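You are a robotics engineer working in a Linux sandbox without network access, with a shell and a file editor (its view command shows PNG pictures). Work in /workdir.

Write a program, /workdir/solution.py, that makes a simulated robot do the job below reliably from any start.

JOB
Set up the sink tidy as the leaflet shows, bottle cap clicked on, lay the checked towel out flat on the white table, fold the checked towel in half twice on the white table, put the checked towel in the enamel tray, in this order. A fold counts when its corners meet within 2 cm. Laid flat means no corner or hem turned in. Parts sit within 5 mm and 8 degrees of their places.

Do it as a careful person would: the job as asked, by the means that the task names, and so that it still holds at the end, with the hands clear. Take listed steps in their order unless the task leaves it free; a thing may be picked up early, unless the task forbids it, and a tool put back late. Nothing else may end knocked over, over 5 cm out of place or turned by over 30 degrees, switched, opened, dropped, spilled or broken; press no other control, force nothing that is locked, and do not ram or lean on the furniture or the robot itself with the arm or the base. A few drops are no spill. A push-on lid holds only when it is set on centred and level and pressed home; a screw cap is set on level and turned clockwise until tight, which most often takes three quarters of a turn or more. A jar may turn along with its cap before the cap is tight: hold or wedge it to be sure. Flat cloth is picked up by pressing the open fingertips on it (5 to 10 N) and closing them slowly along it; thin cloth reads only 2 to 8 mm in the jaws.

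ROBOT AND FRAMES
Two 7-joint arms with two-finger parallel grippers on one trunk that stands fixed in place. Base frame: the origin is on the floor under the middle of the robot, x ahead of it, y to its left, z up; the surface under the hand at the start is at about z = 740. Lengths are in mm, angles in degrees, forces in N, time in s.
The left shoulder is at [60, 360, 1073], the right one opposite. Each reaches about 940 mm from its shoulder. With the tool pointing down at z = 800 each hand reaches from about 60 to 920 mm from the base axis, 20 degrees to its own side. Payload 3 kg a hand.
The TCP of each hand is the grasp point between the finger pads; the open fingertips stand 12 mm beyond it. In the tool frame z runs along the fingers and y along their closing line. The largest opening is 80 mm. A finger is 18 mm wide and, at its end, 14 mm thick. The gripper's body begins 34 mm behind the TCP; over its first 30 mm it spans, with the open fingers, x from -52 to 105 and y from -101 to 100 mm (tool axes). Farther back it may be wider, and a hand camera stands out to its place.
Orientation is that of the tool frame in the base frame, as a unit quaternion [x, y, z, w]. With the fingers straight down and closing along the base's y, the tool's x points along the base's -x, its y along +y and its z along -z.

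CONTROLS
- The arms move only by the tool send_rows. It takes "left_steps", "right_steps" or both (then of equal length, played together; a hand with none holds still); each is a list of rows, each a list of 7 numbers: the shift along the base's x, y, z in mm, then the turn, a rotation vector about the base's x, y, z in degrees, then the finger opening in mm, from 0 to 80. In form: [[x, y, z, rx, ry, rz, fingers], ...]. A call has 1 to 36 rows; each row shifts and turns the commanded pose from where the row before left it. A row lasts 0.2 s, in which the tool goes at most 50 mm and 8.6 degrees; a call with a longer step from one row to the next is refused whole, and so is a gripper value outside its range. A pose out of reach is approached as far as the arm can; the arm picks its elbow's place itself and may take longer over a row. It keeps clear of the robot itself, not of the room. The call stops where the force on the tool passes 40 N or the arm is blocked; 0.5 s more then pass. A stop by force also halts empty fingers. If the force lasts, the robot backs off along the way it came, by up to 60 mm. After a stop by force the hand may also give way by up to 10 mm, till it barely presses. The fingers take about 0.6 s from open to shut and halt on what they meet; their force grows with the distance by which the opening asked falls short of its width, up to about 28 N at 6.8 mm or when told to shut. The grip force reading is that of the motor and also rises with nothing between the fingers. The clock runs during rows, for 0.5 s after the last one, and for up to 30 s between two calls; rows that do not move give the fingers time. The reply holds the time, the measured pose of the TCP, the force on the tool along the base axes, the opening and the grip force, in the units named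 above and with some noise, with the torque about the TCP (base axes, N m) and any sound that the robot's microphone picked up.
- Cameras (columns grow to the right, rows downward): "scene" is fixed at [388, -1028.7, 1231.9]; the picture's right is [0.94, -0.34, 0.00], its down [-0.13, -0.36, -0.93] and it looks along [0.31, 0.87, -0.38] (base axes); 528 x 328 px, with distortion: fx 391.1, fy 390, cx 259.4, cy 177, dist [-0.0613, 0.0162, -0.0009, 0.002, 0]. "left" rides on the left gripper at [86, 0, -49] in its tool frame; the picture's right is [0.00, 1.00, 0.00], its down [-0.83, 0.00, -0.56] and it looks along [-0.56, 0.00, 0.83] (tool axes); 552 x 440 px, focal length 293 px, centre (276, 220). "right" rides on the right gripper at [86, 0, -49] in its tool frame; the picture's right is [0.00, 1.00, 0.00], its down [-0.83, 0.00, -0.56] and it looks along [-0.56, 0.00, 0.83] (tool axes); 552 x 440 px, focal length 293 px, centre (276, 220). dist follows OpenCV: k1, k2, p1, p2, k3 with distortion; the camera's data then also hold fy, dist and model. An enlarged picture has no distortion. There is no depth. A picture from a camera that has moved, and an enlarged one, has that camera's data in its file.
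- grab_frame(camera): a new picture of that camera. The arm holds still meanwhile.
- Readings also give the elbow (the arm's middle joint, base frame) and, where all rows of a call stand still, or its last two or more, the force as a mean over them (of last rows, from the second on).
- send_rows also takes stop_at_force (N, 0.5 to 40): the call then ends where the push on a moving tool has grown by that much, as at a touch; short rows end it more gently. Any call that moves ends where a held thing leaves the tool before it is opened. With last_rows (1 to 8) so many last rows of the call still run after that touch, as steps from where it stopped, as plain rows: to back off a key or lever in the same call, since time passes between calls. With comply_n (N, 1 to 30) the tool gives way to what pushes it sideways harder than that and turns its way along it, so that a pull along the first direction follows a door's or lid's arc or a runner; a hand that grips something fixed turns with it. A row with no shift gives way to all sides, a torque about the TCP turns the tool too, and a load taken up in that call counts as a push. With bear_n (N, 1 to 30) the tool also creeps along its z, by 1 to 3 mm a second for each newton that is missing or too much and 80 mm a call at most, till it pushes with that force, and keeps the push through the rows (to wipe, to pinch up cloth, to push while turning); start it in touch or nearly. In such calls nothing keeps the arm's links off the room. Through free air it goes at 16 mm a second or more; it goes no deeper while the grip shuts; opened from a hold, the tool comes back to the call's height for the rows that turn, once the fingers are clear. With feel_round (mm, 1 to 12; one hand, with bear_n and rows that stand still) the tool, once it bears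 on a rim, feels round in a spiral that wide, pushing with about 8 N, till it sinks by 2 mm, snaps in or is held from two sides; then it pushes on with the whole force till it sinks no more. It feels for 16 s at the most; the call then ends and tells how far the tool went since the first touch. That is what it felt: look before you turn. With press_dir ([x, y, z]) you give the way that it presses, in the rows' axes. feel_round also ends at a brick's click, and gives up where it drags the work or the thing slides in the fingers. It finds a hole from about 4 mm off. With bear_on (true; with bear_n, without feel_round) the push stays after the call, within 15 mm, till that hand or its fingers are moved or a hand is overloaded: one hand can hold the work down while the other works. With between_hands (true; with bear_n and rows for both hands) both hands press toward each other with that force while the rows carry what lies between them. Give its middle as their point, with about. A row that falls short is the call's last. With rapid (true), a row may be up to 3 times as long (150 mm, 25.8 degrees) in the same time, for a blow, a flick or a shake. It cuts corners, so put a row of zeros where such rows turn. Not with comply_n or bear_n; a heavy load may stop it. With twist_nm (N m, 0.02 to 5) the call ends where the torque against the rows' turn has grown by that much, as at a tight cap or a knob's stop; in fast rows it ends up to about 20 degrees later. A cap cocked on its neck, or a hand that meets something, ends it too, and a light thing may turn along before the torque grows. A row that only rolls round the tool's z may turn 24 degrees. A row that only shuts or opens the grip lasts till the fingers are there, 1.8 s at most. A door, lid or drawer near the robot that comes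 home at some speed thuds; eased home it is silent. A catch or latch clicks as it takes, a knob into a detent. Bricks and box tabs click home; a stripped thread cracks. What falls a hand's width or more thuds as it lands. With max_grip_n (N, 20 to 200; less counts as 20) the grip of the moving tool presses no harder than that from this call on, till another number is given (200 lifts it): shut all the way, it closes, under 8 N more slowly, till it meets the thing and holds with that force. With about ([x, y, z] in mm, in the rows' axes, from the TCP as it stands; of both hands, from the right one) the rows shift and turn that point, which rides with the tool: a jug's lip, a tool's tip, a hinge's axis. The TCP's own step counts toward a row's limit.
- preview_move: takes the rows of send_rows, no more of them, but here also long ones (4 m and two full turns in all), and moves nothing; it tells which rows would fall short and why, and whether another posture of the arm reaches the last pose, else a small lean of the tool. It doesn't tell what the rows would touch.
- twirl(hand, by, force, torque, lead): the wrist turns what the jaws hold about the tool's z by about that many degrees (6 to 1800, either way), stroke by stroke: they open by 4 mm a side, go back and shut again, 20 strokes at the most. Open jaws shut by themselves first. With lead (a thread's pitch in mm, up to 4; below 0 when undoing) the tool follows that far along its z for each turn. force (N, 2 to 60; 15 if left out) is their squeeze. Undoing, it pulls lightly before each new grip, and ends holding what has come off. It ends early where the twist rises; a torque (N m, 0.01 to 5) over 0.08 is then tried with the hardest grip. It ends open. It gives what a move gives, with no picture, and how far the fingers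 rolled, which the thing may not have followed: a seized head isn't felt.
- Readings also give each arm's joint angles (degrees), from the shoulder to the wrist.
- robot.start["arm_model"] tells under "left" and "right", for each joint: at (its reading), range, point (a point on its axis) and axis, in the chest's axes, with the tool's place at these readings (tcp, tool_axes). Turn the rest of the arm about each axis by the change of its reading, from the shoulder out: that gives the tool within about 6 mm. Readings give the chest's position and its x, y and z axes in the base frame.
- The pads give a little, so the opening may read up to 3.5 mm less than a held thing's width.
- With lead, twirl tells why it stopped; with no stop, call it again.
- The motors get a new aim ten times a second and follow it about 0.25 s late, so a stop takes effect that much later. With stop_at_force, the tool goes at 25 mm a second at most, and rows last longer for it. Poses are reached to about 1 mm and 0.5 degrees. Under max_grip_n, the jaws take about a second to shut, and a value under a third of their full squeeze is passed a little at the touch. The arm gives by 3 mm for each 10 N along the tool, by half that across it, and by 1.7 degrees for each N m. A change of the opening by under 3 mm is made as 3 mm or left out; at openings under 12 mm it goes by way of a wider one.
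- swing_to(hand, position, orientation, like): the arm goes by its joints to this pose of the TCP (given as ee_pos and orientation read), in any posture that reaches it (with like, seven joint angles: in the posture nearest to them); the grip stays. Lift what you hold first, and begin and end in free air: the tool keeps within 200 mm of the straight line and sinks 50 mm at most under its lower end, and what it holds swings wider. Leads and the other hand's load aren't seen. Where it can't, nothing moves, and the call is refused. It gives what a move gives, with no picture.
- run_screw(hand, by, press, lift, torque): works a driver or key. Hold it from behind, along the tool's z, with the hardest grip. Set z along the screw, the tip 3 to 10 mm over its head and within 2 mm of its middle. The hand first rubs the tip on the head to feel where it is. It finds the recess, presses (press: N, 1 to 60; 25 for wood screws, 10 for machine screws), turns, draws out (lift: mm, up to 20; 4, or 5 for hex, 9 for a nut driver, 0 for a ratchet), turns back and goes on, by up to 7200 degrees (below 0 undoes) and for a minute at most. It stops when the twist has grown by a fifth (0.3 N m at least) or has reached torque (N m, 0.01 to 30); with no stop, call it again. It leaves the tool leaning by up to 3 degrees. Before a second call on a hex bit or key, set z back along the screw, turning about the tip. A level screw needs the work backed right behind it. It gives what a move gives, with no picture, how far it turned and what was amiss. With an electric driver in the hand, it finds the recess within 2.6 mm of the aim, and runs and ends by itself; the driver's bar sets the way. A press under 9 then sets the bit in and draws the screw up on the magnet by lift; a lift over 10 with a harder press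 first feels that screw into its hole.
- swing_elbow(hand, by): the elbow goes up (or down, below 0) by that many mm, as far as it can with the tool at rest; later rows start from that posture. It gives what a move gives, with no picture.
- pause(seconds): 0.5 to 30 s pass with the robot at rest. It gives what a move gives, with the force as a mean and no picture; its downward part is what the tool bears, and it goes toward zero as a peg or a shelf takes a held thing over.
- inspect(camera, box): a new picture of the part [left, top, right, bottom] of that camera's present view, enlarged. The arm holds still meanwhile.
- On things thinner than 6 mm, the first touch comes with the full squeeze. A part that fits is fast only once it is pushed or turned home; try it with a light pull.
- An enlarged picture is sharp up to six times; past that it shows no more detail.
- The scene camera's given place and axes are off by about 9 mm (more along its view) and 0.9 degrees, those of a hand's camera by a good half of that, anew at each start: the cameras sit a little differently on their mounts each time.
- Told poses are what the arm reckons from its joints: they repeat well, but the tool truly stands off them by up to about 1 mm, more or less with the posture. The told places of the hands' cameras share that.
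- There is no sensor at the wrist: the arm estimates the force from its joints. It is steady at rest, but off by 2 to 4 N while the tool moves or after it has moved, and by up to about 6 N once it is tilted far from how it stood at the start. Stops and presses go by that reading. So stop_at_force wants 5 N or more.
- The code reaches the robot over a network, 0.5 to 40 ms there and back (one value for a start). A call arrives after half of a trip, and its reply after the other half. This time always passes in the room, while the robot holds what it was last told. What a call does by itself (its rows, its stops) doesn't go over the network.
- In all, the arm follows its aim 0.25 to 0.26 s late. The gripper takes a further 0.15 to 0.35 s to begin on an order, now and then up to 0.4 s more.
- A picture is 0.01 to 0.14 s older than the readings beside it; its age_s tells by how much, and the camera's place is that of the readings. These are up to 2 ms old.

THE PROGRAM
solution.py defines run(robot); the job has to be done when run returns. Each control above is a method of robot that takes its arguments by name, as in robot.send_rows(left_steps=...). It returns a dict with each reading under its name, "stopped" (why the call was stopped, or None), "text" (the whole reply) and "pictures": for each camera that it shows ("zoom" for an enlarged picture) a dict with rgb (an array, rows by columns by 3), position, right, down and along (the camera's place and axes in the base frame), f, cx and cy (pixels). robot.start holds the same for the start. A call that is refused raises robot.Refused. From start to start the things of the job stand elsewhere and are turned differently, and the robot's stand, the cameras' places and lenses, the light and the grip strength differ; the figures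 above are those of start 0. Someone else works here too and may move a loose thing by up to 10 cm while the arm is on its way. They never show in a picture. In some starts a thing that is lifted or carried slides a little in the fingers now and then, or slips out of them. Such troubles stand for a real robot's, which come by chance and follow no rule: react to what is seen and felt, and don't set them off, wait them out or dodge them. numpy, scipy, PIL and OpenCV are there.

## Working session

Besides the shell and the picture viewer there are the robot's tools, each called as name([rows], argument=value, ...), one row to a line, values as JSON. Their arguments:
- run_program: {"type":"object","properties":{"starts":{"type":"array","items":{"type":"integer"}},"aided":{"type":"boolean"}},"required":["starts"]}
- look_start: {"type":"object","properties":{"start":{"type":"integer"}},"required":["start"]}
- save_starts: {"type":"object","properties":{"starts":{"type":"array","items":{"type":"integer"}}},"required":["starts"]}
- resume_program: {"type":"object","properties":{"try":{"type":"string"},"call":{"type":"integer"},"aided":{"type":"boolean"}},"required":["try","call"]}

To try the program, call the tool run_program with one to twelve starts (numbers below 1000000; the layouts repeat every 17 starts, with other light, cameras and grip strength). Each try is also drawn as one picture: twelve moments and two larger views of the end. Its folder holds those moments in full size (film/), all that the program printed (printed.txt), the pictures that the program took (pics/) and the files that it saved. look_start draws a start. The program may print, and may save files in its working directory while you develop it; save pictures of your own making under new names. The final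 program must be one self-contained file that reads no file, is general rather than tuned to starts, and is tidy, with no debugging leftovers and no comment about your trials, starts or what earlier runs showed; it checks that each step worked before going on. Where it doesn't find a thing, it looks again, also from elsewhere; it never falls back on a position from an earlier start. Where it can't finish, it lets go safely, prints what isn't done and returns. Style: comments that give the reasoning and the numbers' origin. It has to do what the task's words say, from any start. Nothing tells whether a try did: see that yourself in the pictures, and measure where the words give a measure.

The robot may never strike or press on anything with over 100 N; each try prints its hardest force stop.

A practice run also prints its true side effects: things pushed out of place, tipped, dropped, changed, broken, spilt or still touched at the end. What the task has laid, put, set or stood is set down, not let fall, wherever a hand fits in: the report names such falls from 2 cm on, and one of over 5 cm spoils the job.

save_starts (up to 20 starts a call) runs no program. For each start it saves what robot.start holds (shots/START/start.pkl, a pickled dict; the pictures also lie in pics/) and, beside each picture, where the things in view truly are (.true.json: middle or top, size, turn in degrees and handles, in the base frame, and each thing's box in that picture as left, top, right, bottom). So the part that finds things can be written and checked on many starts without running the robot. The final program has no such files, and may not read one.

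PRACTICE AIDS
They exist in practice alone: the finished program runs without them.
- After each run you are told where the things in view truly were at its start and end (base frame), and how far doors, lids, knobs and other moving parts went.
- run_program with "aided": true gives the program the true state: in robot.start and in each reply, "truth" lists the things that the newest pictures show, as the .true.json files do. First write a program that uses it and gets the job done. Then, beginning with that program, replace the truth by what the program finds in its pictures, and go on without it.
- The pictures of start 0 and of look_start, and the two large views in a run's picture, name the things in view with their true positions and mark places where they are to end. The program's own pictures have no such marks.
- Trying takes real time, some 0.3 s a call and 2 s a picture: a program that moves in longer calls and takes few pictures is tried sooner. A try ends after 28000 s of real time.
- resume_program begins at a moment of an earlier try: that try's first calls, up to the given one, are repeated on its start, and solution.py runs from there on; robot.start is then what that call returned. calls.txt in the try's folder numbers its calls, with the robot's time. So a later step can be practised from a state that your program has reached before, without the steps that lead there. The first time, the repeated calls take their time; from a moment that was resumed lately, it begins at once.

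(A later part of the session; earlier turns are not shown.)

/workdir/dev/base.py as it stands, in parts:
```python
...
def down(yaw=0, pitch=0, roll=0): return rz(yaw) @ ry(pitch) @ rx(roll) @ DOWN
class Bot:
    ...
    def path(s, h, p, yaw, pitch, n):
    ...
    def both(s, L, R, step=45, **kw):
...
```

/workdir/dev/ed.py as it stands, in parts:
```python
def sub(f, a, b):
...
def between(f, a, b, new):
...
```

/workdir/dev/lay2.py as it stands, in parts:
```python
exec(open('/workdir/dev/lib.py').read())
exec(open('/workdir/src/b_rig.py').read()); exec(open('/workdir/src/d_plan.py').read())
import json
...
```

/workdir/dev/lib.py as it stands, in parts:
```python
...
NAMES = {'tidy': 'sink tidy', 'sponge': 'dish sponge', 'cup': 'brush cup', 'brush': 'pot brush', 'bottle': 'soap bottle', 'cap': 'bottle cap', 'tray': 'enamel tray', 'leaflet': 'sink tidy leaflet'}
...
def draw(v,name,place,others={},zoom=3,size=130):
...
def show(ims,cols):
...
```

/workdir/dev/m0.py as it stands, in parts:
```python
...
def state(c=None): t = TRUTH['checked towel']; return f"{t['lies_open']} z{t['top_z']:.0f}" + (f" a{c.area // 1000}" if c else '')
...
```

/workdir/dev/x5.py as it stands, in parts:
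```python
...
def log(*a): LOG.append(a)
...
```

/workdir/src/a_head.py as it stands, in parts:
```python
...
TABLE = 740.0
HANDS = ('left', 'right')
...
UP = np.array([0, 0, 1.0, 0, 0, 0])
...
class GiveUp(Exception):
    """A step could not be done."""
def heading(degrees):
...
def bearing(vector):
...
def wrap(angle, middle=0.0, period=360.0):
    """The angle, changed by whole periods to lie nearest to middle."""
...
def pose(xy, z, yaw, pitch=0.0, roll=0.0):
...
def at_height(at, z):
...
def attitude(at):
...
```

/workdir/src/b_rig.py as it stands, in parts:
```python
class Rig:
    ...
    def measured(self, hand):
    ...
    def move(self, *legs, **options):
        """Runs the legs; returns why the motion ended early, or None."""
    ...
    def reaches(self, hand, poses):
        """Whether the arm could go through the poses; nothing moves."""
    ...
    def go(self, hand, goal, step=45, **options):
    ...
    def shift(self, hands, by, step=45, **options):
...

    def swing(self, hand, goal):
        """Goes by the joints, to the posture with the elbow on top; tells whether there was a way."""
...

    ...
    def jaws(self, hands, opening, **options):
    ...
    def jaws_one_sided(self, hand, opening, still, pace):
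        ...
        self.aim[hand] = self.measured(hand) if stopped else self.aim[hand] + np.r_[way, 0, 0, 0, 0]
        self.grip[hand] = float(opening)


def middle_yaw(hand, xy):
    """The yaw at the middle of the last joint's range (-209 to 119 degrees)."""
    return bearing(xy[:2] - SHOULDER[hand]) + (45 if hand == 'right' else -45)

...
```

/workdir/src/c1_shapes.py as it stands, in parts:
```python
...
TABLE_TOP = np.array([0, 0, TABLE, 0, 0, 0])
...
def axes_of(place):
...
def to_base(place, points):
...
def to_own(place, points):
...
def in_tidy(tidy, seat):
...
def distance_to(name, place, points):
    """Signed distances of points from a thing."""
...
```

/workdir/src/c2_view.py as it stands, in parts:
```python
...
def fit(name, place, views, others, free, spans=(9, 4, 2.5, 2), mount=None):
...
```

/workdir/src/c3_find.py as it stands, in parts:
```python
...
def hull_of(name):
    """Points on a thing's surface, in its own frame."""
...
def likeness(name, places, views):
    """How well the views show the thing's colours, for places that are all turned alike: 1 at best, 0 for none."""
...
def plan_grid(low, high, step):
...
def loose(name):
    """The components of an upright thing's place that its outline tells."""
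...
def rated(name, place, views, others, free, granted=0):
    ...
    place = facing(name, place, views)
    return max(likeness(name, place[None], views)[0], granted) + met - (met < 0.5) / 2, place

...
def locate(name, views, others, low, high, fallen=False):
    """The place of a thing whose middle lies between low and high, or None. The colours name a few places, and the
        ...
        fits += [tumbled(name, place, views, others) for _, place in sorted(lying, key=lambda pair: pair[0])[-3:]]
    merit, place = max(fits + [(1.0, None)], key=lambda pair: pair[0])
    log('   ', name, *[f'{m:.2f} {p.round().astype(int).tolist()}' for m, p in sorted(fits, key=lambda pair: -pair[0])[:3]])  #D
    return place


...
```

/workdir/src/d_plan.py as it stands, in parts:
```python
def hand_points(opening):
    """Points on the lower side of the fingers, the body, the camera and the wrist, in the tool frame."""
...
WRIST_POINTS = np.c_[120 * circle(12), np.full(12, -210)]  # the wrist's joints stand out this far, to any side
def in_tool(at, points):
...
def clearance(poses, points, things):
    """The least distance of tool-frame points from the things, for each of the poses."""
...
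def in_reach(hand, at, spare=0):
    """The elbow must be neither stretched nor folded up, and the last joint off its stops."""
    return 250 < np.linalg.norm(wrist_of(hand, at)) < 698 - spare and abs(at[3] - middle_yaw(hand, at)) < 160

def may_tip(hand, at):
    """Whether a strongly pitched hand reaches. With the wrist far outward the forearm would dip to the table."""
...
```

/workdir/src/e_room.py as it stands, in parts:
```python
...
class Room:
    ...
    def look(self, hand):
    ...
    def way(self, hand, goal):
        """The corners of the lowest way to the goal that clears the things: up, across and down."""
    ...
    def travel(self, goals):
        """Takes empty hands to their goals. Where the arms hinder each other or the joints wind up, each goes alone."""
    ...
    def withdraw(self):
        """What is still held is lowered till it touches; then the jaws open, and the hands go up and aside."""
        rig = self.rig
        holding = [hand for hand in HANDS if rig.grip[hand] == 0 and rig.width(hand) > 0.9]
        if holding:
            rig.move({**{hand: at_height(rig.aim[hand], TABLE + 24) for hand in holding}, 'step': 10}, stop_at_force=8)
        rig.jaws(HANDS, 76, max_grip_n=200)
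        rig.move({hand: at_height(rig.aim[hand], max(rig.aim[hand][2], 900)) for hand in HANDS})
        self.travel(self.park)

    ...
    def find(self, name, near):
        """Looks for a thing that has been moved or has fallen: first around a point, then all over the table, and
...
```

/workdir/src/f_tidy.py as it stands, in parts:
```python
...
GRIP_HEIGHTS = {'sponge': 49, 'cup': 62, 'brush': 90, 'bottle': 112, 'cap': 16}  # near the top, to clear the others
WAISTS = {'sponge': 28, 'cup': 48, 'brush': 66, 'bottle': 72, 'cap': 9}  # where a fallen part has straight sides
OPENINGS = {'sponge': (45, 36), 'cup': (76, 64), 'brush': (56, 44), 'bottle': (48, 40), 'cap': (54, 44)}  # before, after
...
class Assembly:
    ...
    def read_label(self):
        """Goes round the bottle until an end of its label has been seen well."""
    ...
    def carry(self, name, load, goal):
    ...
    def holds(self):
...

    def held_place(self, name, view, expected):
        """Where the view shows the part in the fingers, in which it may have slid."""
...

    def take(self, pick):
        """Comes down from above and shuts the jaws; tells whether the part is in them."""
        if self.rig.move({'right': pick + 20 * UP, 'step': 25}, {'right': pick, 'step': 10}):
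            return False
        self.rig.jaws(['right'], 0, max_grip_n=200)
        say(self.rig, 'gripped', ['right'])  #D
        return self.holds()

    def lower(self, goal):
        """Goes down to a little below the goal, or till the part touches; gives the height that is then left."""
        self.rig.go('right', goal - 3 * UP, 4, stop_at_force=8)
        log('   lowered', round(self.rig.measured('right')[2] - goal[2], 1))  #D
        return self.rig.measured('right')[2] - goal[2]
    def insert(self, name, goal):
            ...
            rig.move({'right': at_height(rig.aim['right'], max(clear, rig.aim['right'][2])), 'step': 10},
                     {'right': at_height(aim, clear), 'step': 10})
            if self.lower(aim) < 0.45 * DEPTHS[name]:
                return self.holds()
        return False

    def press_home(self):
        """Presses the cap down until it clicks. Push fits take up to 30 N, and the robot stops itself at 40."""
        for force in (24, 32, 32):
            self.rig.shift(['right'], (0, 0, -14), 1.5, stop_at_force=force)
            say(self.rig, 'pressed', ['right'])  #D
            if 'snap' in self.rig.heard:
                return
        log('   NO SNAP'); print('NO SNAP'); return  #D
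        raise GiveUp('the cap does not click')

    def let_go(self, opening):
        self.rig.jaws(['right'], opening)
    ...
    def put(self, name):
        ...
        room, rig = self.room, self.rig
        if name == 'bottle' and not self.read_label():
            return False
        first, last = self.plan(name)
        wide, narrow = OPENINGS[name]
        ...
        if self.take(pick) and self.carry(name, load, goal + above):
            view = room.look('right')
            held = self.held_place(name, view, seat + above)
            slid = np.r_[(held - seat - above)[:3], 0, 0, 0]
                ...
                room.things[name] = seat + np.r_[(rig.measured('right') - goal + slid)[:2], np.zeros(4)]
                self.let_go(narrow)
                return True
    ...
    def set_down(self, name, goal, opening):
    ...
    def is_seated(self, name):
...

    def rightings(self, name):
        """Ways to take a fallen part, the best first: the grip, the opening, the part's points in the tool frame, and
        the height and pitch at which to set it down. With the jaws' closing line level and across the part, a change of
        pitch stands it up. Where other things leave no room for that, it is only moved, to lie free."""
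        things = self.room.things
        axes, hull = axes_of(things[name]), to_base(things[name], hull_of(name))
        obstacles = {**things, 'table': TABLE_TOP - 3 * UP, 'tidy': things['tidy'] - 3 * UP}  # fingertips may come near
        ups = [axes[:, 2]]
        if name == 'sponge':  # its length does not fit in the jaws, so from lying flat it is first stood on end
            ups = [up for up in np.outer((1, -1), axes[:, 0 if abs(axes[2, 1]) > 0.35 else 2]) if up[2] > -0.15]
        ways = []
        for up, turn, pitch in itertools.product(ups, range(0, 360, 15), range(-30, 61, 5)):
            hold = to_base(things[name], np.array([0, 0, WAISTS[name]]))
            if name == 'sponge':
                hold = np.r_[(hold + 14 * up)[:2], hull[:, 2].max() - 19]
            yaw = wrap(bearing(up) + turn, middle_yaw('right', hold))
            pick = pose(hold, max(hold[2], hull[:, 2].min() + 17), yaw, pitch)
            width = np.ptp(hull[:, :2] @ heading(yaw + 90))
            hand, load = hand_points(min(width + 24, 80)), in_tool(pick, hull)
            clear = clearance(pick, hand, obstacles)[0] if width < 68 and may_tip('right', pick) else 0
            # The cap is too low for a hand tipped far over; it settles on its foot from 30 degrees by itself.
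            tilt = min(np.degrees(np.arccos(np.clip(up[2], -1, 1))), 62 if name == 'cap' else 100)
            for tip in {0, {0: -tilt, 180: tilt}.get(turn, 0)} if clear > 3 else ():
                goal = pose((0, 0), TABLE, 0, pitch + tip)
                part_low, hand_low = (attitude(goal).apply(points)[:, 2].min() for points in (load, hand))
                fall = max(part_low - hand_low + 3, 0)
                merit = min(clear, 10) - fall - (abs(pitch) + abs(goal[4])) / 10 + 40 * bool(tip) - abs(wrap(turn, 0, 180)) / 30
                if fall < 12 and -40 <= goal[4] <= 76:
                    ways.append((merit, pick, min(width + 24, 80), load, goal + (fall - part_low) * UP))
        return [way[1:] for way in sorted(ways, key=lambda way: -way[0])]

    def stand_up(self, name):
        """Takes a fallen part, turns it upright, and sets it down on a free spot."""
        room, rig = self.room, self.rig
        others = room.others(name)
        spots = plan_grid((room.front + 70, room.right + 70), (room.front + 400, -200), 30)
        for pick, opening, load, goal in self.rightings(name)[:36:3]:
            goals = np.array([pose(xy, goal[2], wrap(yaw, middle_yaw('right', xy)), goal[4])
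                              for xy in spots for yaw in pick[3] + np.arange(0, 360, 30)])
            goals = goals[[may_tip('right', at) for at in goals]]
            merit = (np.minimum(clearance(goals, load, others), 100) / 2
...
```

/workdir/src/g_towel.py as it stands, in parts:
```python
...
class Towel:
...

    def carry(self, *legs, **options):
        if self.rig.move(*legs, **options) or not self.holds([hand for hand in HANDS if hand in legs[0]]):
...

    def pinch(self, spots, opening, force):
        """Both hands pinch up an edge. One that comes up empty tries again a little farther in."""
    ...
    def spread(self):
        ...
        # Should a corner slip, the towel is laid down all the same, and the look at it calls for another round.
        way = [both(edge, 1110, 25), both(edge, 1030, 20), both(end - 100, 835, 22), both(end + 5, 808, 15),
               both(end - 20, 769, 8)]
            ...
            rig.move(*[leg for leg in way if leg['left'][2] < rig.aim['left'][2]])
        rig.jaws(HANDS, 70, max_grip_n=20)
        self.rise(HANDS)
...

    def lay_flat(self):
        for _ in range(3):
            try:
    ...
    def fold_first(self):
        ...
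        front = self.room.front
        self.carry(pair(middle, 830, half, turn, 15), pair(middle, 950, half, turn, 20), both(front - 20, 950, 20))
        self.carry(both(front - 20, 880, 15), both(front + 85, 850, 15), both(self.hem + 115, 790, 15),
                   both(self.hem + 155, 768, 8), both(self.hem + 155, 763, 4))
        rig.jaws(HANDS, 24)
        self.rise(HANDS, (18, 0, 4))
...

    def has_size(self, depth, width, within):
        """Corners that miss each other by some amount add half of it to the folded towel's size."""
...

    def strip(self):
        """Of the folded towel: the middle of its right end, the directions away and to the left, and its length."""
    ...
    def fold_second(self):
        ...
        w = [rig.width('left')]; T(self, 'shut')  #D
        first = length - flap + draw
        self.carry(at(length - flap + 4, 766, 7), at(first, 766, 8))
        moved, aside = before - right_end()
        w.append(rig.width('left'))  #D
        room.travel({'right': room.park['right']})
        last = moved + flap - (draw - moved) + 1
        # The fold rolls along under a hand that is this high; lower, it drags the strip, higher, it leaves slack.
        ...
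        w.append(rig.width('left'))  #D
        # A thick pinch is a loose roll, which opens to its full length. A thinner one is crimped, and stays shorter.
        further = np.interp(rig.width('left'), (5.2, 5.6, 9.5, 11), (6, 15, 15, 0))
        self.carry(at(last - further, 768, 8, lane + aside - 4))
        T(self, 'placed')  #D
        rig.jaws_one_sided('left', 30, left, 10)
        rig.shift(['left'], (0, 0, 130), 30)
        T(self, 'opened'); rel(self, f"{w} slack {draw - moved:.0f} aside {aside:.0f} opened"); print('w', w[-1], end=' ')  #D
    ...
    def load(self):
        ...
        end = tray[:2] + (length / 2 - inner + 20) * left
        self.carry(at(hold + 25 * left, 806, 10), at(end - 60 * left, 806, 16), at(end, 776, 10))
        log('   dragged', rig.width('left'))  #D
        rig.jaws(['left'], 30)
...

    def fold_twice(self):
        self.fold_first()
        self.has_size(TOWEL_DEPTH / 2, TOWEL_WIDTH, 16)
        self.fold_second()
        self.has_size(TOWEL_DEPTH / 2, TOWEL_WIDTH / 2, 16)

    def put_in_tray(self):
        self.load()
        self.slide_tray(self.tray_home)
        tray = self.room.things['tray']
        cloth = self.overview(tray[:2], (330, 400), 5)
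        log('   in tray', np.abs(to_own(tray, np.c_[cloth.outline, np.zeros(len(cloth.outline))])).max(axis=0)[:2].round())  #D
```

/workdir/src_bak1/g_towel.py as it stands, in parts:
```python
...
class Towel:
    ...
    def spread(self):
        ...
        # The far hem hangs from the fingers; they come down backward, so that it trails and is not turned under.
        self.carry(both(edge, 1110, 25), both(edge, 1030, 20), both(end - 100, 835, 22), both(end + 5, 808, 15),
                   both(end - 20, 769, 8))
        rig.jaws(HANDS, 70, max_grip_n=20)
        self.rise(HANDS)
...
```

```bash
cd /workdir; rm -rf src_bak2; cp -r src src_bak2; cat > tmp/ed1.py <<'E'
exec(open('dev/ed.py').read())
f='src/b_rig.py'
sub(f,'''    def swing(self, hand, goal):''','''    def trim(self, hand):
        """A pose is reached only to a mm or two, but the readings show what is missing."""
        goal = self.aim[hand]
        was = (self.measured(hand) - goal)[:2].round(1)  #D
        for _ in range(2):
            if np.linalg.norm((self.measured(hand) - goal)[:2]) > 0.4:
                self.aim[hand] = np.r_[self.measured(hand)[:2], goal[2:]]
                self.go(hand, goal)
        log('   trim', was, (self.measured(hand) - goal)[:2].round(1))  #D

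    def swing(self, hand, goal):''')
sub(f,'''        self.grip[hand] = float(opening)


def middle_yaw''','''        self.grip[hand] = float(opening)
        if stopped:  # a wad that collapses in the jaws is taken for a loss, and ends the call
            self.jaws([hand], opening)


def middle_yaw''')
f='src/d_plan.py'
sub(f,'return 250 < np','return 270 < np')
f='src/c3_find.py'
sub(f,'''    return max(likeness(name, place[None], views)[0], granted) + met - (met < 0.5) / 2, place''',
'''    sunk = to_base(place, hull_of(name))[:, 2].min() < TABLE - 5
    return max(likeness(name, place[None], views)[0], granted) + met - (met < 0.5) / 2 - sunk / 2, place''')
sub(f,'''    merit, place = max(fits + [(1.0, None)], key=lambda pair: pair[0])
''','''    merit, place = max(fits + [(1.0, None)], key=lambda pair: pair[0])
    if place is not None and not place[4:].any():  # from a coarse guess, one fit does not get all the way
        place = fit(name, place, views, others, loose(name), (6, 4, 2.5, 2, 2))[0]
''')
f='src/e_room.py'
sub(f,'''        if holding:
            rig.move({**{hand: at_height(rig.aim[hand], TABLE + 24) for hand in holding}, 'step': 10}, stop_at_force=8)
''','''        if holding:
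            if min(rig.aim[hand][0] for hand in holding) < self.front:
                rig.shift(holding, (250, 0, 0), 20)
            rig.move({**{hand: at_height(rig.aim[hand], TABLE + 24) for hand in holding}, 'step': 10}, stop_at_force=8)
''')
sub(f,'"""What is still held is lowered till it touches; then the jaws open, and the hands go up and aside."""','"""What is still held is lowered onto the table; then the jaws open, and the hands go up and aside."""')

f='src/f_tidy.py'
between(f,'    def held_place(','    def lower(','''    def take(self, pick):
        """Comes down from above and shuts the jaws; tells whether the part is in them."""
        if self.rig.go('right', pick + 20 * UP, 25):
            return False
        self.rig.trim('right')
        if self.rig.go('right', pick, 10):
            return False
        self.rig.jaws(['right'], 0, max_grip_n=200)
        say(self.rig, 'gripped', ['right']); log('    off', (self.rig.measured('right') - pick)[:3].round(1))  #D
        return self.holds()

''')
sub(f,'''log('   lowered', round(self.rig.measured('right')[2] - goal[2], 1))''','''log('   lowered', (self.rig.measured('right') - goal)[:3].round(1))''')
sub(f,'''                     {'right': at_height(aim, clear), 'step': 10})
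''','''                     {'right': at_height(aim, clear), 'step': 10})
            rig.trim('right')
''')
between(f,'    def press_home(','    def let_go(','''    def press_home(self):
        """Presses the cap down until it has clicked. Push fits take up to 30 N, and the robot stops itself at 40."""
        for force in (24, 32, 32):
            self.rig.shift(['right'], (0, 0, -14), 1.5, stop_at_force=force)
            say(self.rig, 'pressed', ['right'])  #D
            if 'snap' in self.rig.heard:
                return
        raise GiveUp('the cap does not click')

''')
between(f,'''            view = room.look('right')
            held =''','''                self.let_go(narrow)''','''            tidy, others = room.things['tidy'], {**room.others('tidy'), name: seat + above}
            place, met = fit('tidy', tidy, [room.look('right')], others, loose('tidy'))
            log('   tidy', (place - tidy)[[0, 1, 3]].round(1), round(met, 2), 'true', seated(rig, name))  #D
            rig.heard = ''
            if met > 0.45 and np.linalg.norm((place - tidy)[:2]) < 6 and self.insert(name, goal):
                if name == 'cap':
                    self.press_home()
                room.things[name] = seat + np.r_[(rig.measured('right') - goal)[:2], np.zeros(4)]
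''')
sub(f,'''        if name == 'bottle' and not self.read_label():
            return False
        first''','''        if name == 'bottle' and not self.read_label():
            return False
        first''')
between(f,'    def rightings(',None,'''    def rightings(self, name):
        """Ways to take a part however it lies, the best first: the grip, the opening, the part's points in the tool
        frame, and the height and pitch at which to set it down. With the jaws' closing line level and across the part, a
        change of pitch stands it up. Where other things leave no room for that, it is only moved, to lie free."""
        things = self.room.things
        axes, hull = axes_of(things[name]), to_base(things[name], hull_of(name))
        obstacles = {**things, 'table': TABLE_TOP - 3 * UP, 'tidy': things['tidy'] - 3 * UP}  # fingertips may come near
        ups = [axes[:, 2]]
        if name == 'sponge' and things[name][4:].any():  # too long for the jaws, it is first stood on end if flat
            ups = [up for up in np.outer((1, -1), axes[:, 0 if abs(axes[2, 1]) > 0.35 else 2]) if up[2] > -0.15]
        ways = []
        for (rank, waist), up, turn, pitch in itertools.product(enumerate(WAISTS[name]), ups, range(0, 360, 15),
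                                                                range(-30, 61, 5)):
            hold = to_base(things[name], np.array([0, 0, waist]))
            if name == 'sponge':
                hold = np.r_[(hold + 14 * up)[:2], hull[:, 2].max() - 19]
            yaw = wrap(bearing(up) + turn, middle_yaw('right', hold))
            pick = pose(hold, max(hold[2], hull[:, 2].min() + 17), yaw, pitch)
            width = np.ptp(hull[:, :2] @ heading(yaw + 90))
            hand, load = hand_points(min(width + 24, 80)), in_tool(pick, hull)
            clear = clearance(pick, hand, obstacles)[0] if width < 68 and may_tip('right', pick) else 0
            # The cap is too low for a hand tipped far over; it settles on its foot from 30 degrees by itself.
            tilt = min(np.degrees(np.arccos(np.clip(up[2], -1, 1))), 62 if name == 'cap' else 100)
            for tip in {0, {0: -tilt, 180: tilt}.get(turn, 0)} if clear > 3 else ():
                goal = pose((0, 0), TABLE, 0, pitch + tip)
                part_low, hand_low = (attitude(goal).apply(points)[:, 2].min() for points in (load, hand))
                fall = max(part_low - hand_low + 3, 0)
                merit = (min(clear, 10) - fall - (abs(pitch) + abs(goal[4])) / 10 + 40 * bool(tip)
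                         - abs(wrap(turn, 0, 180)) / 30 - 4 * rank)
                if fall < 12 and -40 <= goal[4] <= 76:
                    ways.append((merit, pick, min(width + 24, 80), load, goal + (fall - part_low) * UP))
        return [way[1:] for way in sorted(ways, key=lambda way: -way[0])]

    def stand_free(self, name):
        """Takes a part, turns it upright, and sets it down on a free spot. Tells whether there was a way to try."""
        room, rig = self.room, self.rig
        others = room.others(name)
        spots = plan_grid((room.front + 70, room.right + 70), (room.front + 400, -200), 30)
        for pick, opening, load, goal in self.rightings(name)[:60:4]:
            goals = np.array([pose(xy, goal[2], wrap(yaw, middle_yaw('right', xy)), goal[4])
                              for xy in spots for yaw in pick[3] + np.arange(0, 360, 30)])
            goals = goals[[may_tip('right', at) for at in goals]]
            merit = (np.minimum(clearance(goals, load, others), 100) / 2
                     + 3 * np.minimum(clearance(goals, np.vstack([hand_points(opening), WRIST_POINTS]), others), 15)
                     - np.linalg.norm(goals[:, :2] - pick[:2], axis=1) / 20 - np.abs(goals[:, 3] - pick[3]) / 15)
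            goal = goals[merit.argmax()]
            log('  stand', name, room.things[name].round().tolist(), pick.round().tolist(), goal.round().tolist(), round(merit.max()))  #D
            if rig.reaches('right', [pick + 80 * UP, pick, pick + 60 * UP, goal + 60 * UP, goal]):
                break
        else:
            log('  no way', name, room.things[name].round().tolist())  #D
            return False
        rig.grip['right'] = float(opening)
        if room.travel({'right': pick + 80 * UP}):
            if self.take(pick):
                self.carry(name, load, goal + 16 * UP)
            self.set_down(name, goal, opening)
        return True

    def make_way(self, name):
        """A fallen part has come to lie against another one, so that one is moved off."""
        room = self.room
        hull = to_base(room.things[name], hull_of(name))
        gaps = {part: distance_to(part, room.things[part], hull).min() for part in SEATS
                if part != name and part not in room.seated}
        for part in sorted(gaps, key=gaps.get):
            if gaps[part] < 90 and self.stand_free(part):
                room.find(part, room.things[part][:2])
                return

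    def build(self):
        room = self.room
        for name in SEATS:
            for _ in range(9):
                if not room.things[name][4:].any():
                    if self.put(name) and self.is_seated(name):
                        break
                elif not self.stand_free(name):
                    self.make_way(name)
                room.find(name, room.things[name][:2])
            else:
                raise GiveUp(f'the {name} is not in its place')
            room.seated.append(name)
''')
sub(f,"""WAISTS = {'sponge': 28, 'cup': 48, 'brush': 66, 'bottle': 72, 'cap': 9}  # where a fallen part has straight sides""",
"""# Where the jaws can hold a part that has fallen, the best first.
WAISTS = {'sponge': [28], 'cup': [48, 33, 18], 'brush': [66, 90, 25], 'bottle': [72, 45, 20, 108], 'cap': [9]}""")

f='src/g_towel.py'
between(f,'    def carry(self, *legs','    def pinch(','''    def carry(self, *legs):
        """Goes to the end of the way even after a stop, for cloth that is let go halfway may slide off the table.
        Tells whether the hands still hold it."""
        hands = [hand for hand in HANDS if hand in legs[0]]
        for _ in range(4):
            if not self.rig.move(*legs):
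                break
            nearest = np.argmin([np.linalg.norm((leg[hands[0]] - self.rig.aim[hands[0]])[:3]) for leg in legs])
            legs = legs[nearest + 1:] or legs[-1:]
        return self.holds(hands)

''')
between(f,'''        way = [both(edge, 1110, 25)''','''        rig.jaws(HANDS, 70, max_grip_n=20)''','''        self.carry(both(edge, 1110, 25), both(edge, 1030, 20), both(end - 100, 835, 22), both(end + 5, 808, 15),
                   both(end - 20, 769, 8))
''')
sub(f,'''    def lay_flat(self):
        for _ in range(3):''','''    def lay_flat(self):
        for _ in range(5):''')
sub(f,'''        self.carry(pair(middle, 830, half, turn, 15), pair(middle, 950, half, turn, 20), both(front - 20, 950, 20))
        self.carry(both(front - 20, 880, 15), both(front + 85, 850, 15), both(self.hem + 115, 790, 15),
                   both(self.hem + 155, 768, 8), both(self.hem + 155, 763, 4))
''','''        if not self.carry(pair(middle, 830, half, turn, 15), pair(middle, 950, half, turn, 20)):
            raise Slip('the towel left the fingers')
        self.carry(both(front - 20, 950, 20))
        self.carry(both(front - 20, 880, 15), both(front + 85, 850, 15), both(self.hem + 115, 790, 15),
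                   both(self.hem + 155, 768, 8), both(self.hem + 155, 763, 4))
''')
between(f,'    def has_size(','    def strip(','''    def is_folded(self, times):
        """Gathered ends stand up and widen the outline by 10 to 20 mm; corners that miss each other add to that."""
        over = self.cloth.size - [TOWEL_DEPTH / 2, TOWEL_WIDTH / times]
        log('   size', times, over.round())  #D
        return -22 < over.min() and over.max() < 32

''')
sub(f,'''        first = length - flap + draw
        self.carry(at(length - flap + 4, 766, 7), at(first, 766, 8))
''','''        # A thick pinch is a loose roll, which opens to its full length. A thinner one is crimped, and stays shorter.
        crimp = 4 if rig.width('left') < 11 else -3
        first = length - flap + draw
        if not self.carry(at(length - flap + 4, 766, 7), at(first, 766, 8)):
            raise Slip('the end of the towel could not be pinched up')
''')
sub(f,"last = moved + flap - (draw - moved) + 1","last = moved + flap - (draw - moved) + 1 - crimp")
between(f,'''        # A thick pinch is a loose roll, which opens to its full length. A thinner one is crimped, and stays shorter.
        further''','''        T(self, 'placed')''','')
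sub(f,'''        self.carry(at(hold + 25 * left, 806, 10), at(end - 60 * left, 806, 16), at(end, 776, 10))
''','''        self.carry(at(hold + 25 * left, 806, 10), at(end - 60 * left, 806, 16), at(end, 776, 10))
''')
between(f,'    def fold_twice(',None,'''    def fold_twice(self):
        """Each round goes on from what the last look has shown."""
        for _ in range(6):
            try:
                if self.is_folded(1):
                    self.fold_second()
                elif self.lies_flat():
                    self.fold_first()
                else:
                    self.lay_flat()
            except Slip:
                self.start_anew()
            if self.packet and self.is_folded(2):
                return
        raise GiveUp('the folds did not come out')

    def put_in_tray(self):
        self.load()
        self.slide_tray(self.tray_home)
        tray = self.room.things['tray']
        outline = self.overview(tray[:2], (330, 400), 5).outline
        log('   in tray', np.abs(to_own(tray, np.c_[outline, np.zeros(len(outline))])).max(axis=0)[:2].round())  #D
        if distance_to('tray', tray, np.c_[outline, np.full(len(outline), TABLE + 10)]).max() > 8:
            raise GiveUp('the towel is not all in the tray')
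''')
E
python3 tmp/ed1.py && git -C /workdir status >/dev/null 2>&1; diff <(sed -n '/def fold_second/,/def stroke/p' src_bak2/g_towel.py) <(sed -n '/def fold_second/,/def stroke/p' src/g_towel.py); sed -n '/def fold_second/,/def stroke/p' src_bak1/g_towel.py | tail -22; cat dev/x6.py
```

```text
24a25,26
>         # A thick pinch is a loose roll, which opens to its full length. A thinner one is crimped, and stays shorter.
>         crimp = 4 if rig.width('left') < 11 else -3
26c28,29
<         self.carry(at(length - flap + 4, 766, 7), at(first, 766, 8))
---
>         if not self.carry(at(length - flap + 4, 766, 7), at(first, 766, 8)):
>             raise Slip('the end of the towel could not be pinched up')
30c33
<         last = moved + flap - (draw - moved) + 1
---
>         last = moved + flap - (draw - moved) + 1 - crimp
37,39d39
<         # A thick pinch is a loose roll, which opens to its full length. A thinner one is crimped, and stays shorter.
<         further = np.interp(rig.width('left'), (5.2, 5.6, 9.5, 11), (6, 15, 15, 0))
<         self.carry(at(last - further, 768, 8, lane + aside - 4))
        w = [rig.width('left')]; T(self, 'shut')  #D
        first = length - flap + draw
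        self.carry(at(length - flap + 4, 766, 7), at(first, 766, 8))
        moved, aside = before - right_end()
        w.append(rig.width('left'))  #D
        room.travel({'right': room.park['right']})
        last = moved + flap - (draw - moved) + V['more']
        # The fold rolls along under a hand that is this high; lower, it drags the strip, higher, it leaves slack.
        top = V['plateau']
        way = [(first - 4, 0.3 * top, 15), (first - 0.2 * top, 0.7 * top, 20), (first - 0.6 * top, top, 24),
               (last + 150, top, 24), (last + 20, 32, 20), (last, 16, 10)]
        self.carry(*[at(s, 752 + up, step, lane + (aside + V['aside']) * (first - s) / (first - last)) for s, up, step in way])
        T(self, 'placed'); w.append(rig.width('left'))  #D
        rig.jaws_one_sided('left', 30, left, 10)
        rig.shift(['left'], (0, 0, 130), 30)
        T(self, 'opened'); rel(self, f"\nh{top} {w} slack {draw - moved:.0f} aside {aside:.0f} opened")  #D
        start = start + moved * left + aside * ahead
        self.stroke(start, ahead, left)
        self.overview(start + 128 * left, (230, 320), 4, tag='fold2')
        return start, ahead, left

    def stroke(self, start, ahead, left):
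exec(open('dev/x5.py').read().split('rng=')[0])
rng=np.random.default_rng(1)
for name,rest in (('sponge',(0,90)),('brush',(0,94)),('cap',(0,90)),('cup',(0,90))):
    for s in range(0,17,3):
        things={k:v.copy() for k,v in L[s]['T'].items()}
        a,b=things[name][:2],things['tidy'][:2]
        for k in range(30):
            xy=a+(b-a)*rng.uniform(0,0.7)+rng.normal(0,25,2)
            p=resting(name,xy[None],np.array([rng.uniform(0,360),*rest]),things['tidy'])[0]
            if min(distance_to(o,q,to_base(p,hull_of(name))).min() for o,q in things.items() if o!=name)>-0.5: break
        things[name]=p; up=axes_of(p)[:,0 if name=='sponge' else 2]; hold=to_base(p,np.array([0,0,WAISTS[name]])); out=[]
        for pitch in (-25,0):
            yaw=wrap(bearing(up)+180,middle_yaw('right',hold)); pick=pose(hold,max(hold[2],757),yaw,pitch)
            c={k:clearance(pick,hand_points(66),{k:v})[0] for k,v in things.items()}
            out.append((pitch,bool(may_tip('right',pick)),{k:round(v) for k,v in c.items() if v<4}))
        print(name,s,p[:3],out)
```

```bash
cd /workdir; cat > dev/x9.py <<'E'
exec(open('/workdir/dev/lib.py').read())
import re
def log(*a): pass
def M_of(run):
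    m=re.findall(r'calibrated tidy.*\[(.*?)\]\n',open(run+'/log.txt').read())
    return {'right':np.array(m[-1].split(),float),'left':np.zeros(6)}
run='/workdir/runs/053_start49'
for pat in ('03[1-3]','04[89]*.pkl /workdir/runs/053_start49/050'):
    V=[v for p in (['031','032','033'] if pat[1]=='3' else ['048','049','050']) for v in load(f'{run}/{p}_*.pkl',M_of(run))]
    T={}; [T.update(v.T) for v in V]; t=T['tidy']
    p=locate('tidy',V,{k:x for k,x in T.items() if k!='tidy'},t[:2]-21,t[:2]+21); print((p-t)[[0,1,3]])
ims=[]
for name in ('sponge','cup','brush','bottle','cap'):
  for run in sorted(glob.glob('/workdir/runs/053_*')):
    for v in load(f'{run}/*_is_seated_{name}.pkl',M_of(run)):
        if name not in v.T: continue
        seat=in_tidy(v.T['tidy'],name); oth={k:x for k,x in v.T.items() if k!=name}
        a,ma=fit(name,seat,[v],oth,loose(name))
        b,mb=fit(name,seat,[v],oth,(2,4,5),(14,9,4,2.5,2))
        c,mc=fit(name,seat,[v],oth,range(6),(14,9,4,2.5,2))
        print(run[-2:],name,'true',(v.T[name]-seat)[:3],v.truth[NAMES[name]]['tilt'],'A',(a-seat)[:2],round(ma,2),'B',(b-seat)[[2,4,5]],round(mb,2),'C',(c-seat)[[0,1,2,4,5]],round(mc,2))
        if name=='sponge' and run[-2:] in ('49','46'): ims+=[draw(v,name,a,oth,2,250),draw(v,name,c,oth,2,250)]
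show(ims,2)
E
python3 dev/x9.py | cut -c1-170
```

```text
[  0.09  -0.08 360.21]
[  0.18  -0.31 359.83]
41 sponge true [0.46 0.14 0.  ] 0 A [-1.86  2.38] 0.97 B [-2.71 -3.36 -1.15] 0.93 C [-3.46  2.09 -3.14  1.39 -1.17] 0.91
42 sponge true [0.37 1.79 0.  ] 0 A [1.07 2.33] 1.0 B [ 0.16 -3.84 -1.98] 0.89 C [ 1.56  2.56 -0.94  0.61  0.58] 1.0
43 sponge true [-1.51 -0.38  0.  ] 0 A [-1.38 -0.72] 0.88 B [-1.66 -3.11  0.23] 0.96 C [-0.99  1.24 -1.98 -2.24  1.93] 0.97
44 sponge true [-0.23  1.68  0.  ] 0 A [-2.87 -8.41] 0.84 B [ 7.96 -7.41  0.06] 0.94 C [  2.16   2.53   8.08 -12.08  -1.38] 1.0
45 sponge true [1. 1. 0.] 0 A [1.84 2.05] 1.0 B [-0.07 -4.36 -1.95] 0.85 C [ 2.39  1.67 -1.64  0.46  0.6 ] 1.0
46 sponge true [ 1.61 -1.1   0.  ] 0 A [ 1.89 -1.53] 0.87 B [ 3.33 -6.7   1.38] 0.96 C [ 6.57 -7.34  5.57  9.07 -2.67] 0.89
47 sponge true [-0.91 -1.51  0.  ] 0 A [-1.78 -1.39] 1.0 B [0.49 1.77 1.93] 0.97 C [-1.41 -1.21  0.03  0.33  0.4 ] 1.0
48 sponge true [-0.02 -0.26  0.  ] 0 A [-0.51 -0.1 ] 0.99 B [-0.69 -0.76 -0.51] 1.0 C [-2.49  1.59  1.41 -0.51  2.08] 1.0
49 sponge true [0.51 0.35 0.  ] 19 A [ 2.83 -3.59] 0.91 B [ 3.11  7.87 -0.38] 0.96 C [-3.17  6.91 10.6  14.03  0.89] 0.97
50 sponge true [-0.33  1.45  0.  ] 0 A [-0.05  1.17] 0.96 B [-3.14  0.09 -0.73] 0.99 C [ 1.32  1.2  -3.11 -0.12  1.11] 0.99
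51 sponge true [-0.22  0.36  0.  ] 0 A [-2.98  0.27] 0.88 B [-0.51 -1.65 -0.72] 0.88 C [-2.05 -3.2  -8.97  2.78  2.72] 0.91
52 sponge true [-1.07 -0.29  0.  ] 0 A [-0.49  0.12] 0.96 B [ 3.07  3.6  -0.49] 0.99 C [-2.49  3.28  3.68 -3.05  1.18] 0.99
41 cup true [ 0.67 -0.37  0.  ] 0 A [1.92 0.31] 0.84 B [7.45 0.32 0.84] 0.86 C [2.55 1.61 6.87 0.3  3.42] 0.87
42 cup true [-0.02 -0.58  0.  ] 0 A [ 0.26 -0.32] 0.91 B [4.85 0.6  1.48] 0.88 C [-4.46  0.5  13.94  0.28  2.76] 0.94
43 cup true [0.17 1.44 0.  ] 0 A [-0.27  1.16] 0.98 B [-0.55  0.29 -1.18] 0.96 C [-0.46  1.1  -0.96  0.44 -0.22] 0.95
44 cup true [-1.36 -0.19  0.  ] 0 A [-1.36  0.26] 0.78 B [ 2.49 -0.14 -2.45] 0.9 C [-2.74  2.82  4.54 -2.29  0.08] 0.89
45 cup true [0. 1. 0.] 0 A [0.15 0.6 ] 0.77 B [5.03 0.3  1.44] 0.87 C [-1.7   1.42  6.55  1.81 -0.36] 0.92
46 cup true [-0.91 -0.32  0.  ] 0 A [0.   0.41] 0.66 B [ 5.13  0.77 -1.79] 0.9 C [-12.59   1.48  30.43  -1.35  -1.47] 0.24
47 cup true [-0.32 -1.79  0.  ] 0 A [-1.63 -1.43] 0.84 B [4.83 2.62 2.88] 0.82 C [-7.36 -1.02 10.74  1.6  -2.96] 0.85
49 cup true [0.48 0.23 0.  ] 0 A [-0.46 -0.41] 0.82 B [ 6.03 -0.64  2.64] 0.92 C [-2.3   1.51  8.86  1.3   2.57] 0.91
50 cup true [ 0.3  -0.61  0.  ] 0 A [ 0.93 -0.52] 0.96 B [ 0.1   0.99 -0.14] 0.9 C [ 0.26  0.23  8.3  -0.04  3.38] 0.92
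51 cup true [ 0.93 -1.28  0.  ] 0 A [ 1.44 -1.85] 0.95 B [ 2.94 -1.14 -2.8 ] 0.83 C [-6.28 -2.49 10.95 -2.75 -1.56] 0.87
52 cup true [ 0.04 -0.03  0.  ] 0 A [-0.16 -0.17] 0.93 B [ 1.54 -0.26 -0.93] 0.82 C [-10.82  -1.52  19.63  -0.68  -0.11] 0.59
41 brush true [0.67 0.63 0.  ] 0 A [1.47 2.62] 0.79 B [ 5.64 -1.46 -0.33] 0.93 C [-3.81  0.68  6.54  0.73 -0.97] 0.93
42 brush true [-0.02  0.42  0.  ] 0 A [0.57 0.34] 0.95 B [ 4.02 -0.25  0.8 ] 0.98 C [-4.85 -1.06  4.67  0.65 -2.13] 1.0
43 brush true [-0.83 -0.56  0.  ] 0 A [-1.37 -0.05] 0.72 B [ 5.15 -2.48  0.33] 0.9 C [-2.42 -1.56  5.18 -0.64 -0.17] 0.98
44 brush true [-0.36 -0.19  0.  ] 0 A [-0.18 -0.09] 0.84 B [ 4.04 -0.83 -1.34] 0.93 C [-5.35 -2.52  9.25  0.55 -0.17] 0.83
45 brush true [1. 0. 0.] 0 A [0.99 0.58] 0.85 B [4.66 0.06 0.71] 0.9 C [-5.38 -1.93  6.86 -0.98 -2.06] 0.94
46 brush true [-0.91 -0.32  0.  ] 0 A [-0.05  0.85] 1.0 B [ 3.47  0.82 -1.  ] 0.98 C [-1.85  0.31  3.52  0.21  0.03] 1.0
47 brush true [-0.32 -0.79  0.  ] 0 A [-1.91 -1.18] 0.68 B [6.69 1.08 2.59] 0.73 C [-9.78 -5.32  8.24 -1.1  -3.98] 0.72
49 brush true [ 0.14 -3.04  0.  ] 0 A [ 0.06 -2.75] 0.95 B [ 4.92 -0.78  2.08] 0.9 C [-1.48 -7.61  4.69 -1.82 -2.71] 1.0
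50 brush true [ 0.3  -0.61  0.  ] 0 A [0.42 0.15] 0.76 B [ 5.11 -0.43  1.8 ] 0.91 C [-1.99 -0.67  5.22  0.12  0.55] 0.96
51 brush true [-0.07 -1.28  0.  ] 0 A [ 0.26 -1.43] 0.83 B [ 5.14  0.48 -2.34] 0.95 C [-5.7  -4.48  5.51 -1.75  1.61] 0.94
52 brush true [-0.96 -0.03  0.  ] 0 A [-0.79  0.26] 0.87 B [ 4.54  0.54 -2.13] 0.98 C [-4.03 -0.2   4.63  0.02  0.4 ] 0.96
41 bottle true [-0.19 -0.2   0.  ] 0 A [0.4  0.94] 0.73 B [-0.66 -0.03 -0.84] 0.76 C [0.78 3.51 4.58 1.51 2.5 ] 0.79
42 bottle true [0.02 1.11 0.  ] 0 A [0.44 1.51] 0.82 B [ 1.47 -1.02  0.04] 0.87 C [-0.22  0.52  1.41 -0.57  0.14] 0.92
43 bottle true [-0.15  0.49  0.  ] 0 A [-0.58  1.6 ] 0.95 B [-1.69  0.67 -0.57] 0.84 C [-2.48  2.58  0.72  0.65  0.71] 0.9
44 bottle true [-0.13 -0.08  0.  ] 0 A [-0.05 -0.41] 0.86 B [-1.68  0.5  -0.34] 0.85 C [-1.5   1.5  -1.91 -0.21  0.99] 0.83
45 bottle true [0. 1. 0.] 0 A [1.12 1.84] 0.84 B [ 0.57 -1.57 -0.7 ] 0.7 C [-0.57  3.97  2.46  0.29 -0.52] 0.85
46 bottle true [ 1.04 -0.14  0.  ] 0 A [1.65 0.98] 0.91 B [-0.57  0.35  1.45] 0.85 C [ 0.7   0.8  -0.39 -0.05  0.77] 0.88
47 bottle true [-0.76  0.02  0.  ] 0 A [-1.17  0.65] 0.8 B [ 0.97 -0.73  0.76] 0.82 C [-2.17  2.2   1.99  0.24 -0.4 ] 0.88
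49 bottle true [ 1.32 -0.09  0.  ] 0 A [-0.54  0.02] 0.9 B [ 2.58 -1.25  0.72] 0.86 C [-2.78 -0.2   2.82  0.24  0.13] 0.86
50 bottle true [ 0.42 -0.83  0.  ] 0 A [0.74 0.36] 0.81 B [ 3.94 -1.58  0.31] 0.89 C [-2.31  1.44  6.09 -0.65  0.17] 0.93
51 bottle true [ 0.04 -0.48  0.  ] 0 A [-0.61 -1.35] 0.75 B [ 2.12  0.8  -1.19] 0.79 C [-3.85  0.37  1.67 -1.45 -0.37] 0.82
52 bottle true [ 0.91 -0.71  0.  ] 0 A [ 0.73 -0.3 ] 0.86 B [-0.57 -0.2   0.64] 0.86 C [-0.31 -0.92 -0.26  0.24  0.83] 0.85
41 cap true [-0.19  0.8   1.  ] 0 A [1.08 1.75] 0.9 B [  0.95  -1.77 -10.86] 0.84 C [ 0.34  1.23  0.14  3.3  -5.17] 0.94
42 cap true [1.02 0.11 1.  ] 0 A [2.03 0.89] 0.94 B [ 2.06 -0.67 -6.8 ] 0.98 C [ 0.36  0.23  1.67 -0.01 -5.76] 0.96
43 cap true [0.85 1.49 1.  ] 0 A [0.05 2.  ] 0.96 B [ -0.55   9.29 -11.49] 0.76 C [-0.62  1.68  2.66 -4.1   1.5 ] 0.92
44 cap true [ 0.87 -0.08  1.  ] 0 A [1.25 0.48] 0.94 B [1.28 1.36 2.58] 0.98 C [ 0.61 -0.22  0.73  3.61  0.71] 0.96
45 cap true [-1.  1.  1.] 0 A [0.02 1.35] 0.9 B [-0.31 -6.95 -3.  ] 0.73 C [-1.22  0.66  1.48 -2.83 -2.39] 0.92
46 cap true [ 2.04 -0.14  1.  ] 0 A [3.22 0.17] 0.86 B [ 3.51 -2.09  5.27] 0.9 C [ 1.63 -0.29  1.71  0.32  4.32] 0.96
47 cap true [-0.76  0.02  1.  ] 0 A [-0.82  0.46] 0.94 B [-0.64 -2.25  2.76] 0.83 C [-1.44 -0.28  2.85 -2.44  1.22] 0.98
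50 cap true [0.42 0.17 1.  ] 0 A [2.11 0.61] 0.94 B [ 1.83  2.69 -5.85] 0.92 C [ 1.34  0.05  0.81 -0.55 -2.55] 0.94
51 cap true [-0.96 -0.48  1.  ] 0 A [ 0.36 -0.7 ] 0.96 B [-0.65 -5.06  1.41] 0.88 C [-0.51 -1.75  1.1  -0.28  4.94] 0.94
52 cap true [ 0.91 -0.71  1.  ] 0 A [1.9  0.34] 0.94 B [ 1.96 -1.93  3.67] 0.96 C [ 0.41 -0.67  1.8   2.17  3.33] 0.96
```

View /workdir/tmp/a.png

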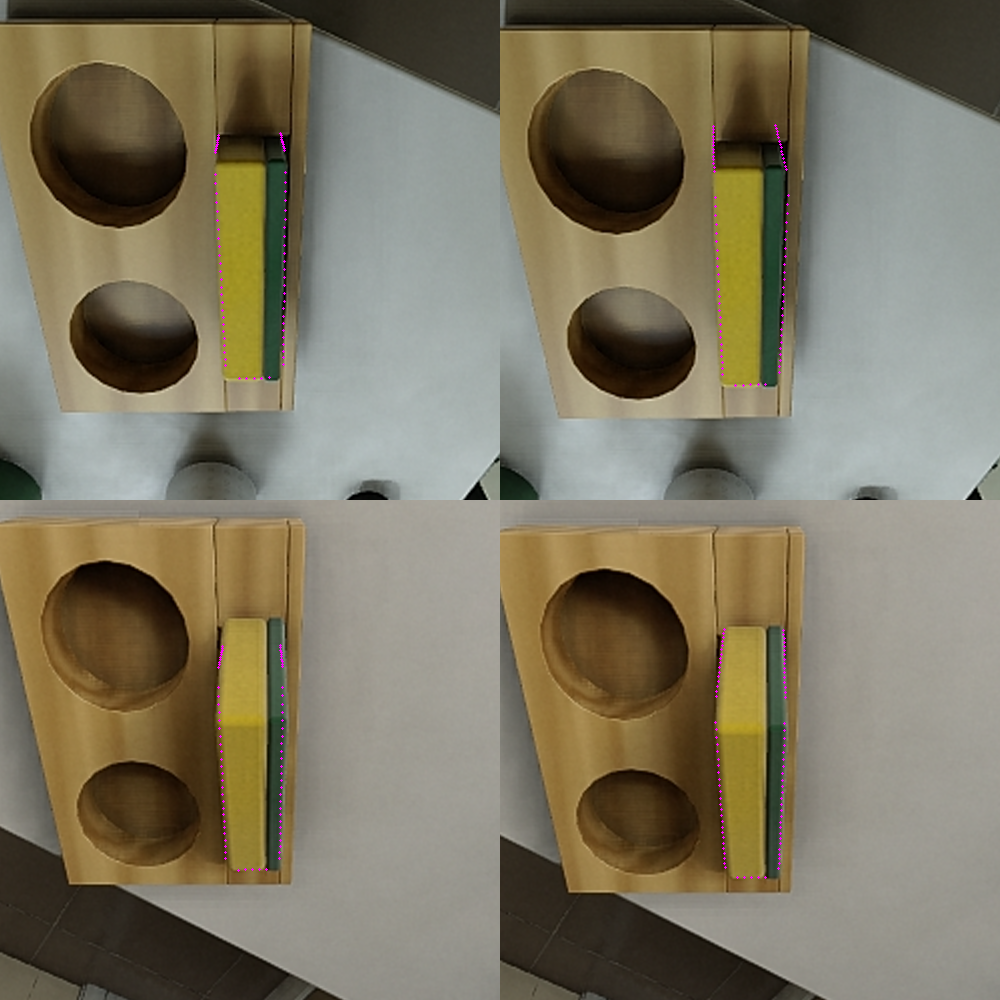

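```bash
cd /workdir; cat > dev/x10.py <<'E'
exec(open('/workdir/dev/x9.py').read().split("run='/workdir")[0])
for run in sorted(glob.glob('/workdir/runs/053_*')):
    V=[v for v in load(f'{run}/*.pkl',M_of(run)) if v.hand=='right' and 'sponge' in v.T and 'tidy' in v.T and np.linalg.norm((v.T['sponge']-in_tidy(v.T['tidy'],'sponge'))[:3])<5 and np.linalg.norm(v.eye-v.T['sponge'][:3])<330 and v.state['right_grip_width']>79]
    if run[-2:]=='49': V=load(f'{run}/02[5-7]*.pkl',M_of(run))[:0]+[v for v in V if v.truth['dish sponge']['tilt']>10][:3]
    V=V[:3]
    if len(V)<2: print(run[-2:],len(V)); continue
    v=V[-1]; seat=in_tidy(v.T['tidy'],'sponge'); oth={k:x for k,x in v.T.items() if k!='sponge'}
    c,mc=fit('sponge',seat,V,oth,range(6),(14,9,4,2.5,2))
    print(run[-2:],[os.path.basename(v.file)[:12] for v in V],v.truth['dish sponge']['tilt'],(c-seat)[[0,1,2,4,5]],round(mc,2))
E
python3 dev/x10.py
```

```text
41 ['030_read_lab', '031_read_lab', '032_read_lab'] 0 [-0.66 -3.98 -9.    0.16 -5.94] 0.78
42 ['026_read_lab', '030_read_lab', '031_read_lab'] 0 [ 2.54 -0.6  -6.05 -0.03  0.75] 1.0
43 ['026_read_lab', '030_read_lab', '031_read_lab'] 0 [-1.07  0.46 -1.07  0.03  0.63] 0.95
44 ['026_read_lab', '027_read_lab', '032_read_lab'] 0 [-10.06   1.67  -4.6    0.07  11.43] 0.85
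45 ['026_read_lab', '028_read_lab', '032_read_lab'] 0 [ 1.8  -0.34  0.45  1.26  6.65] 0.84
46 ['027_read_lab', '031_read_lab', '032_read_lab'] 0 [ 8.99  5.05 -4.52 -0.38 -9.3 ] 0.97
47 ['024_find_cup', '025_find_cup', '026_find_cup'] 0 [-0.74 -3.65  1.96 -2.65 -0.05] 0.81
48 ['021_put_cup.', '022_put_cup.', '023_put_cup.'] 0 [-0.55 -1.1   9.03  2.67  7.51] 0.59
49 ['025_put_brus', '026_put_brus', '027_put_brus'] 19 [ 3.05 -3.73 -1.52 -4.56 -3.79] 0.44
50 ['028_read_lab', '029_read_lab', '033_read_lab'] 0 [ 0.31  2.25  0.74  1.22 -0.41] 1.0
51 ['024_find_cup', '025_find_cup', '033_read_lab'] 0 [ 3.7   5.02  0.8  -0.29 -0.26] 0.55
52 ['026_read_lab', '027_read_lab', '028_read_lab'] 0 [-7.52  4.16 -9.27 -4.08 -4.32] 0.59
```

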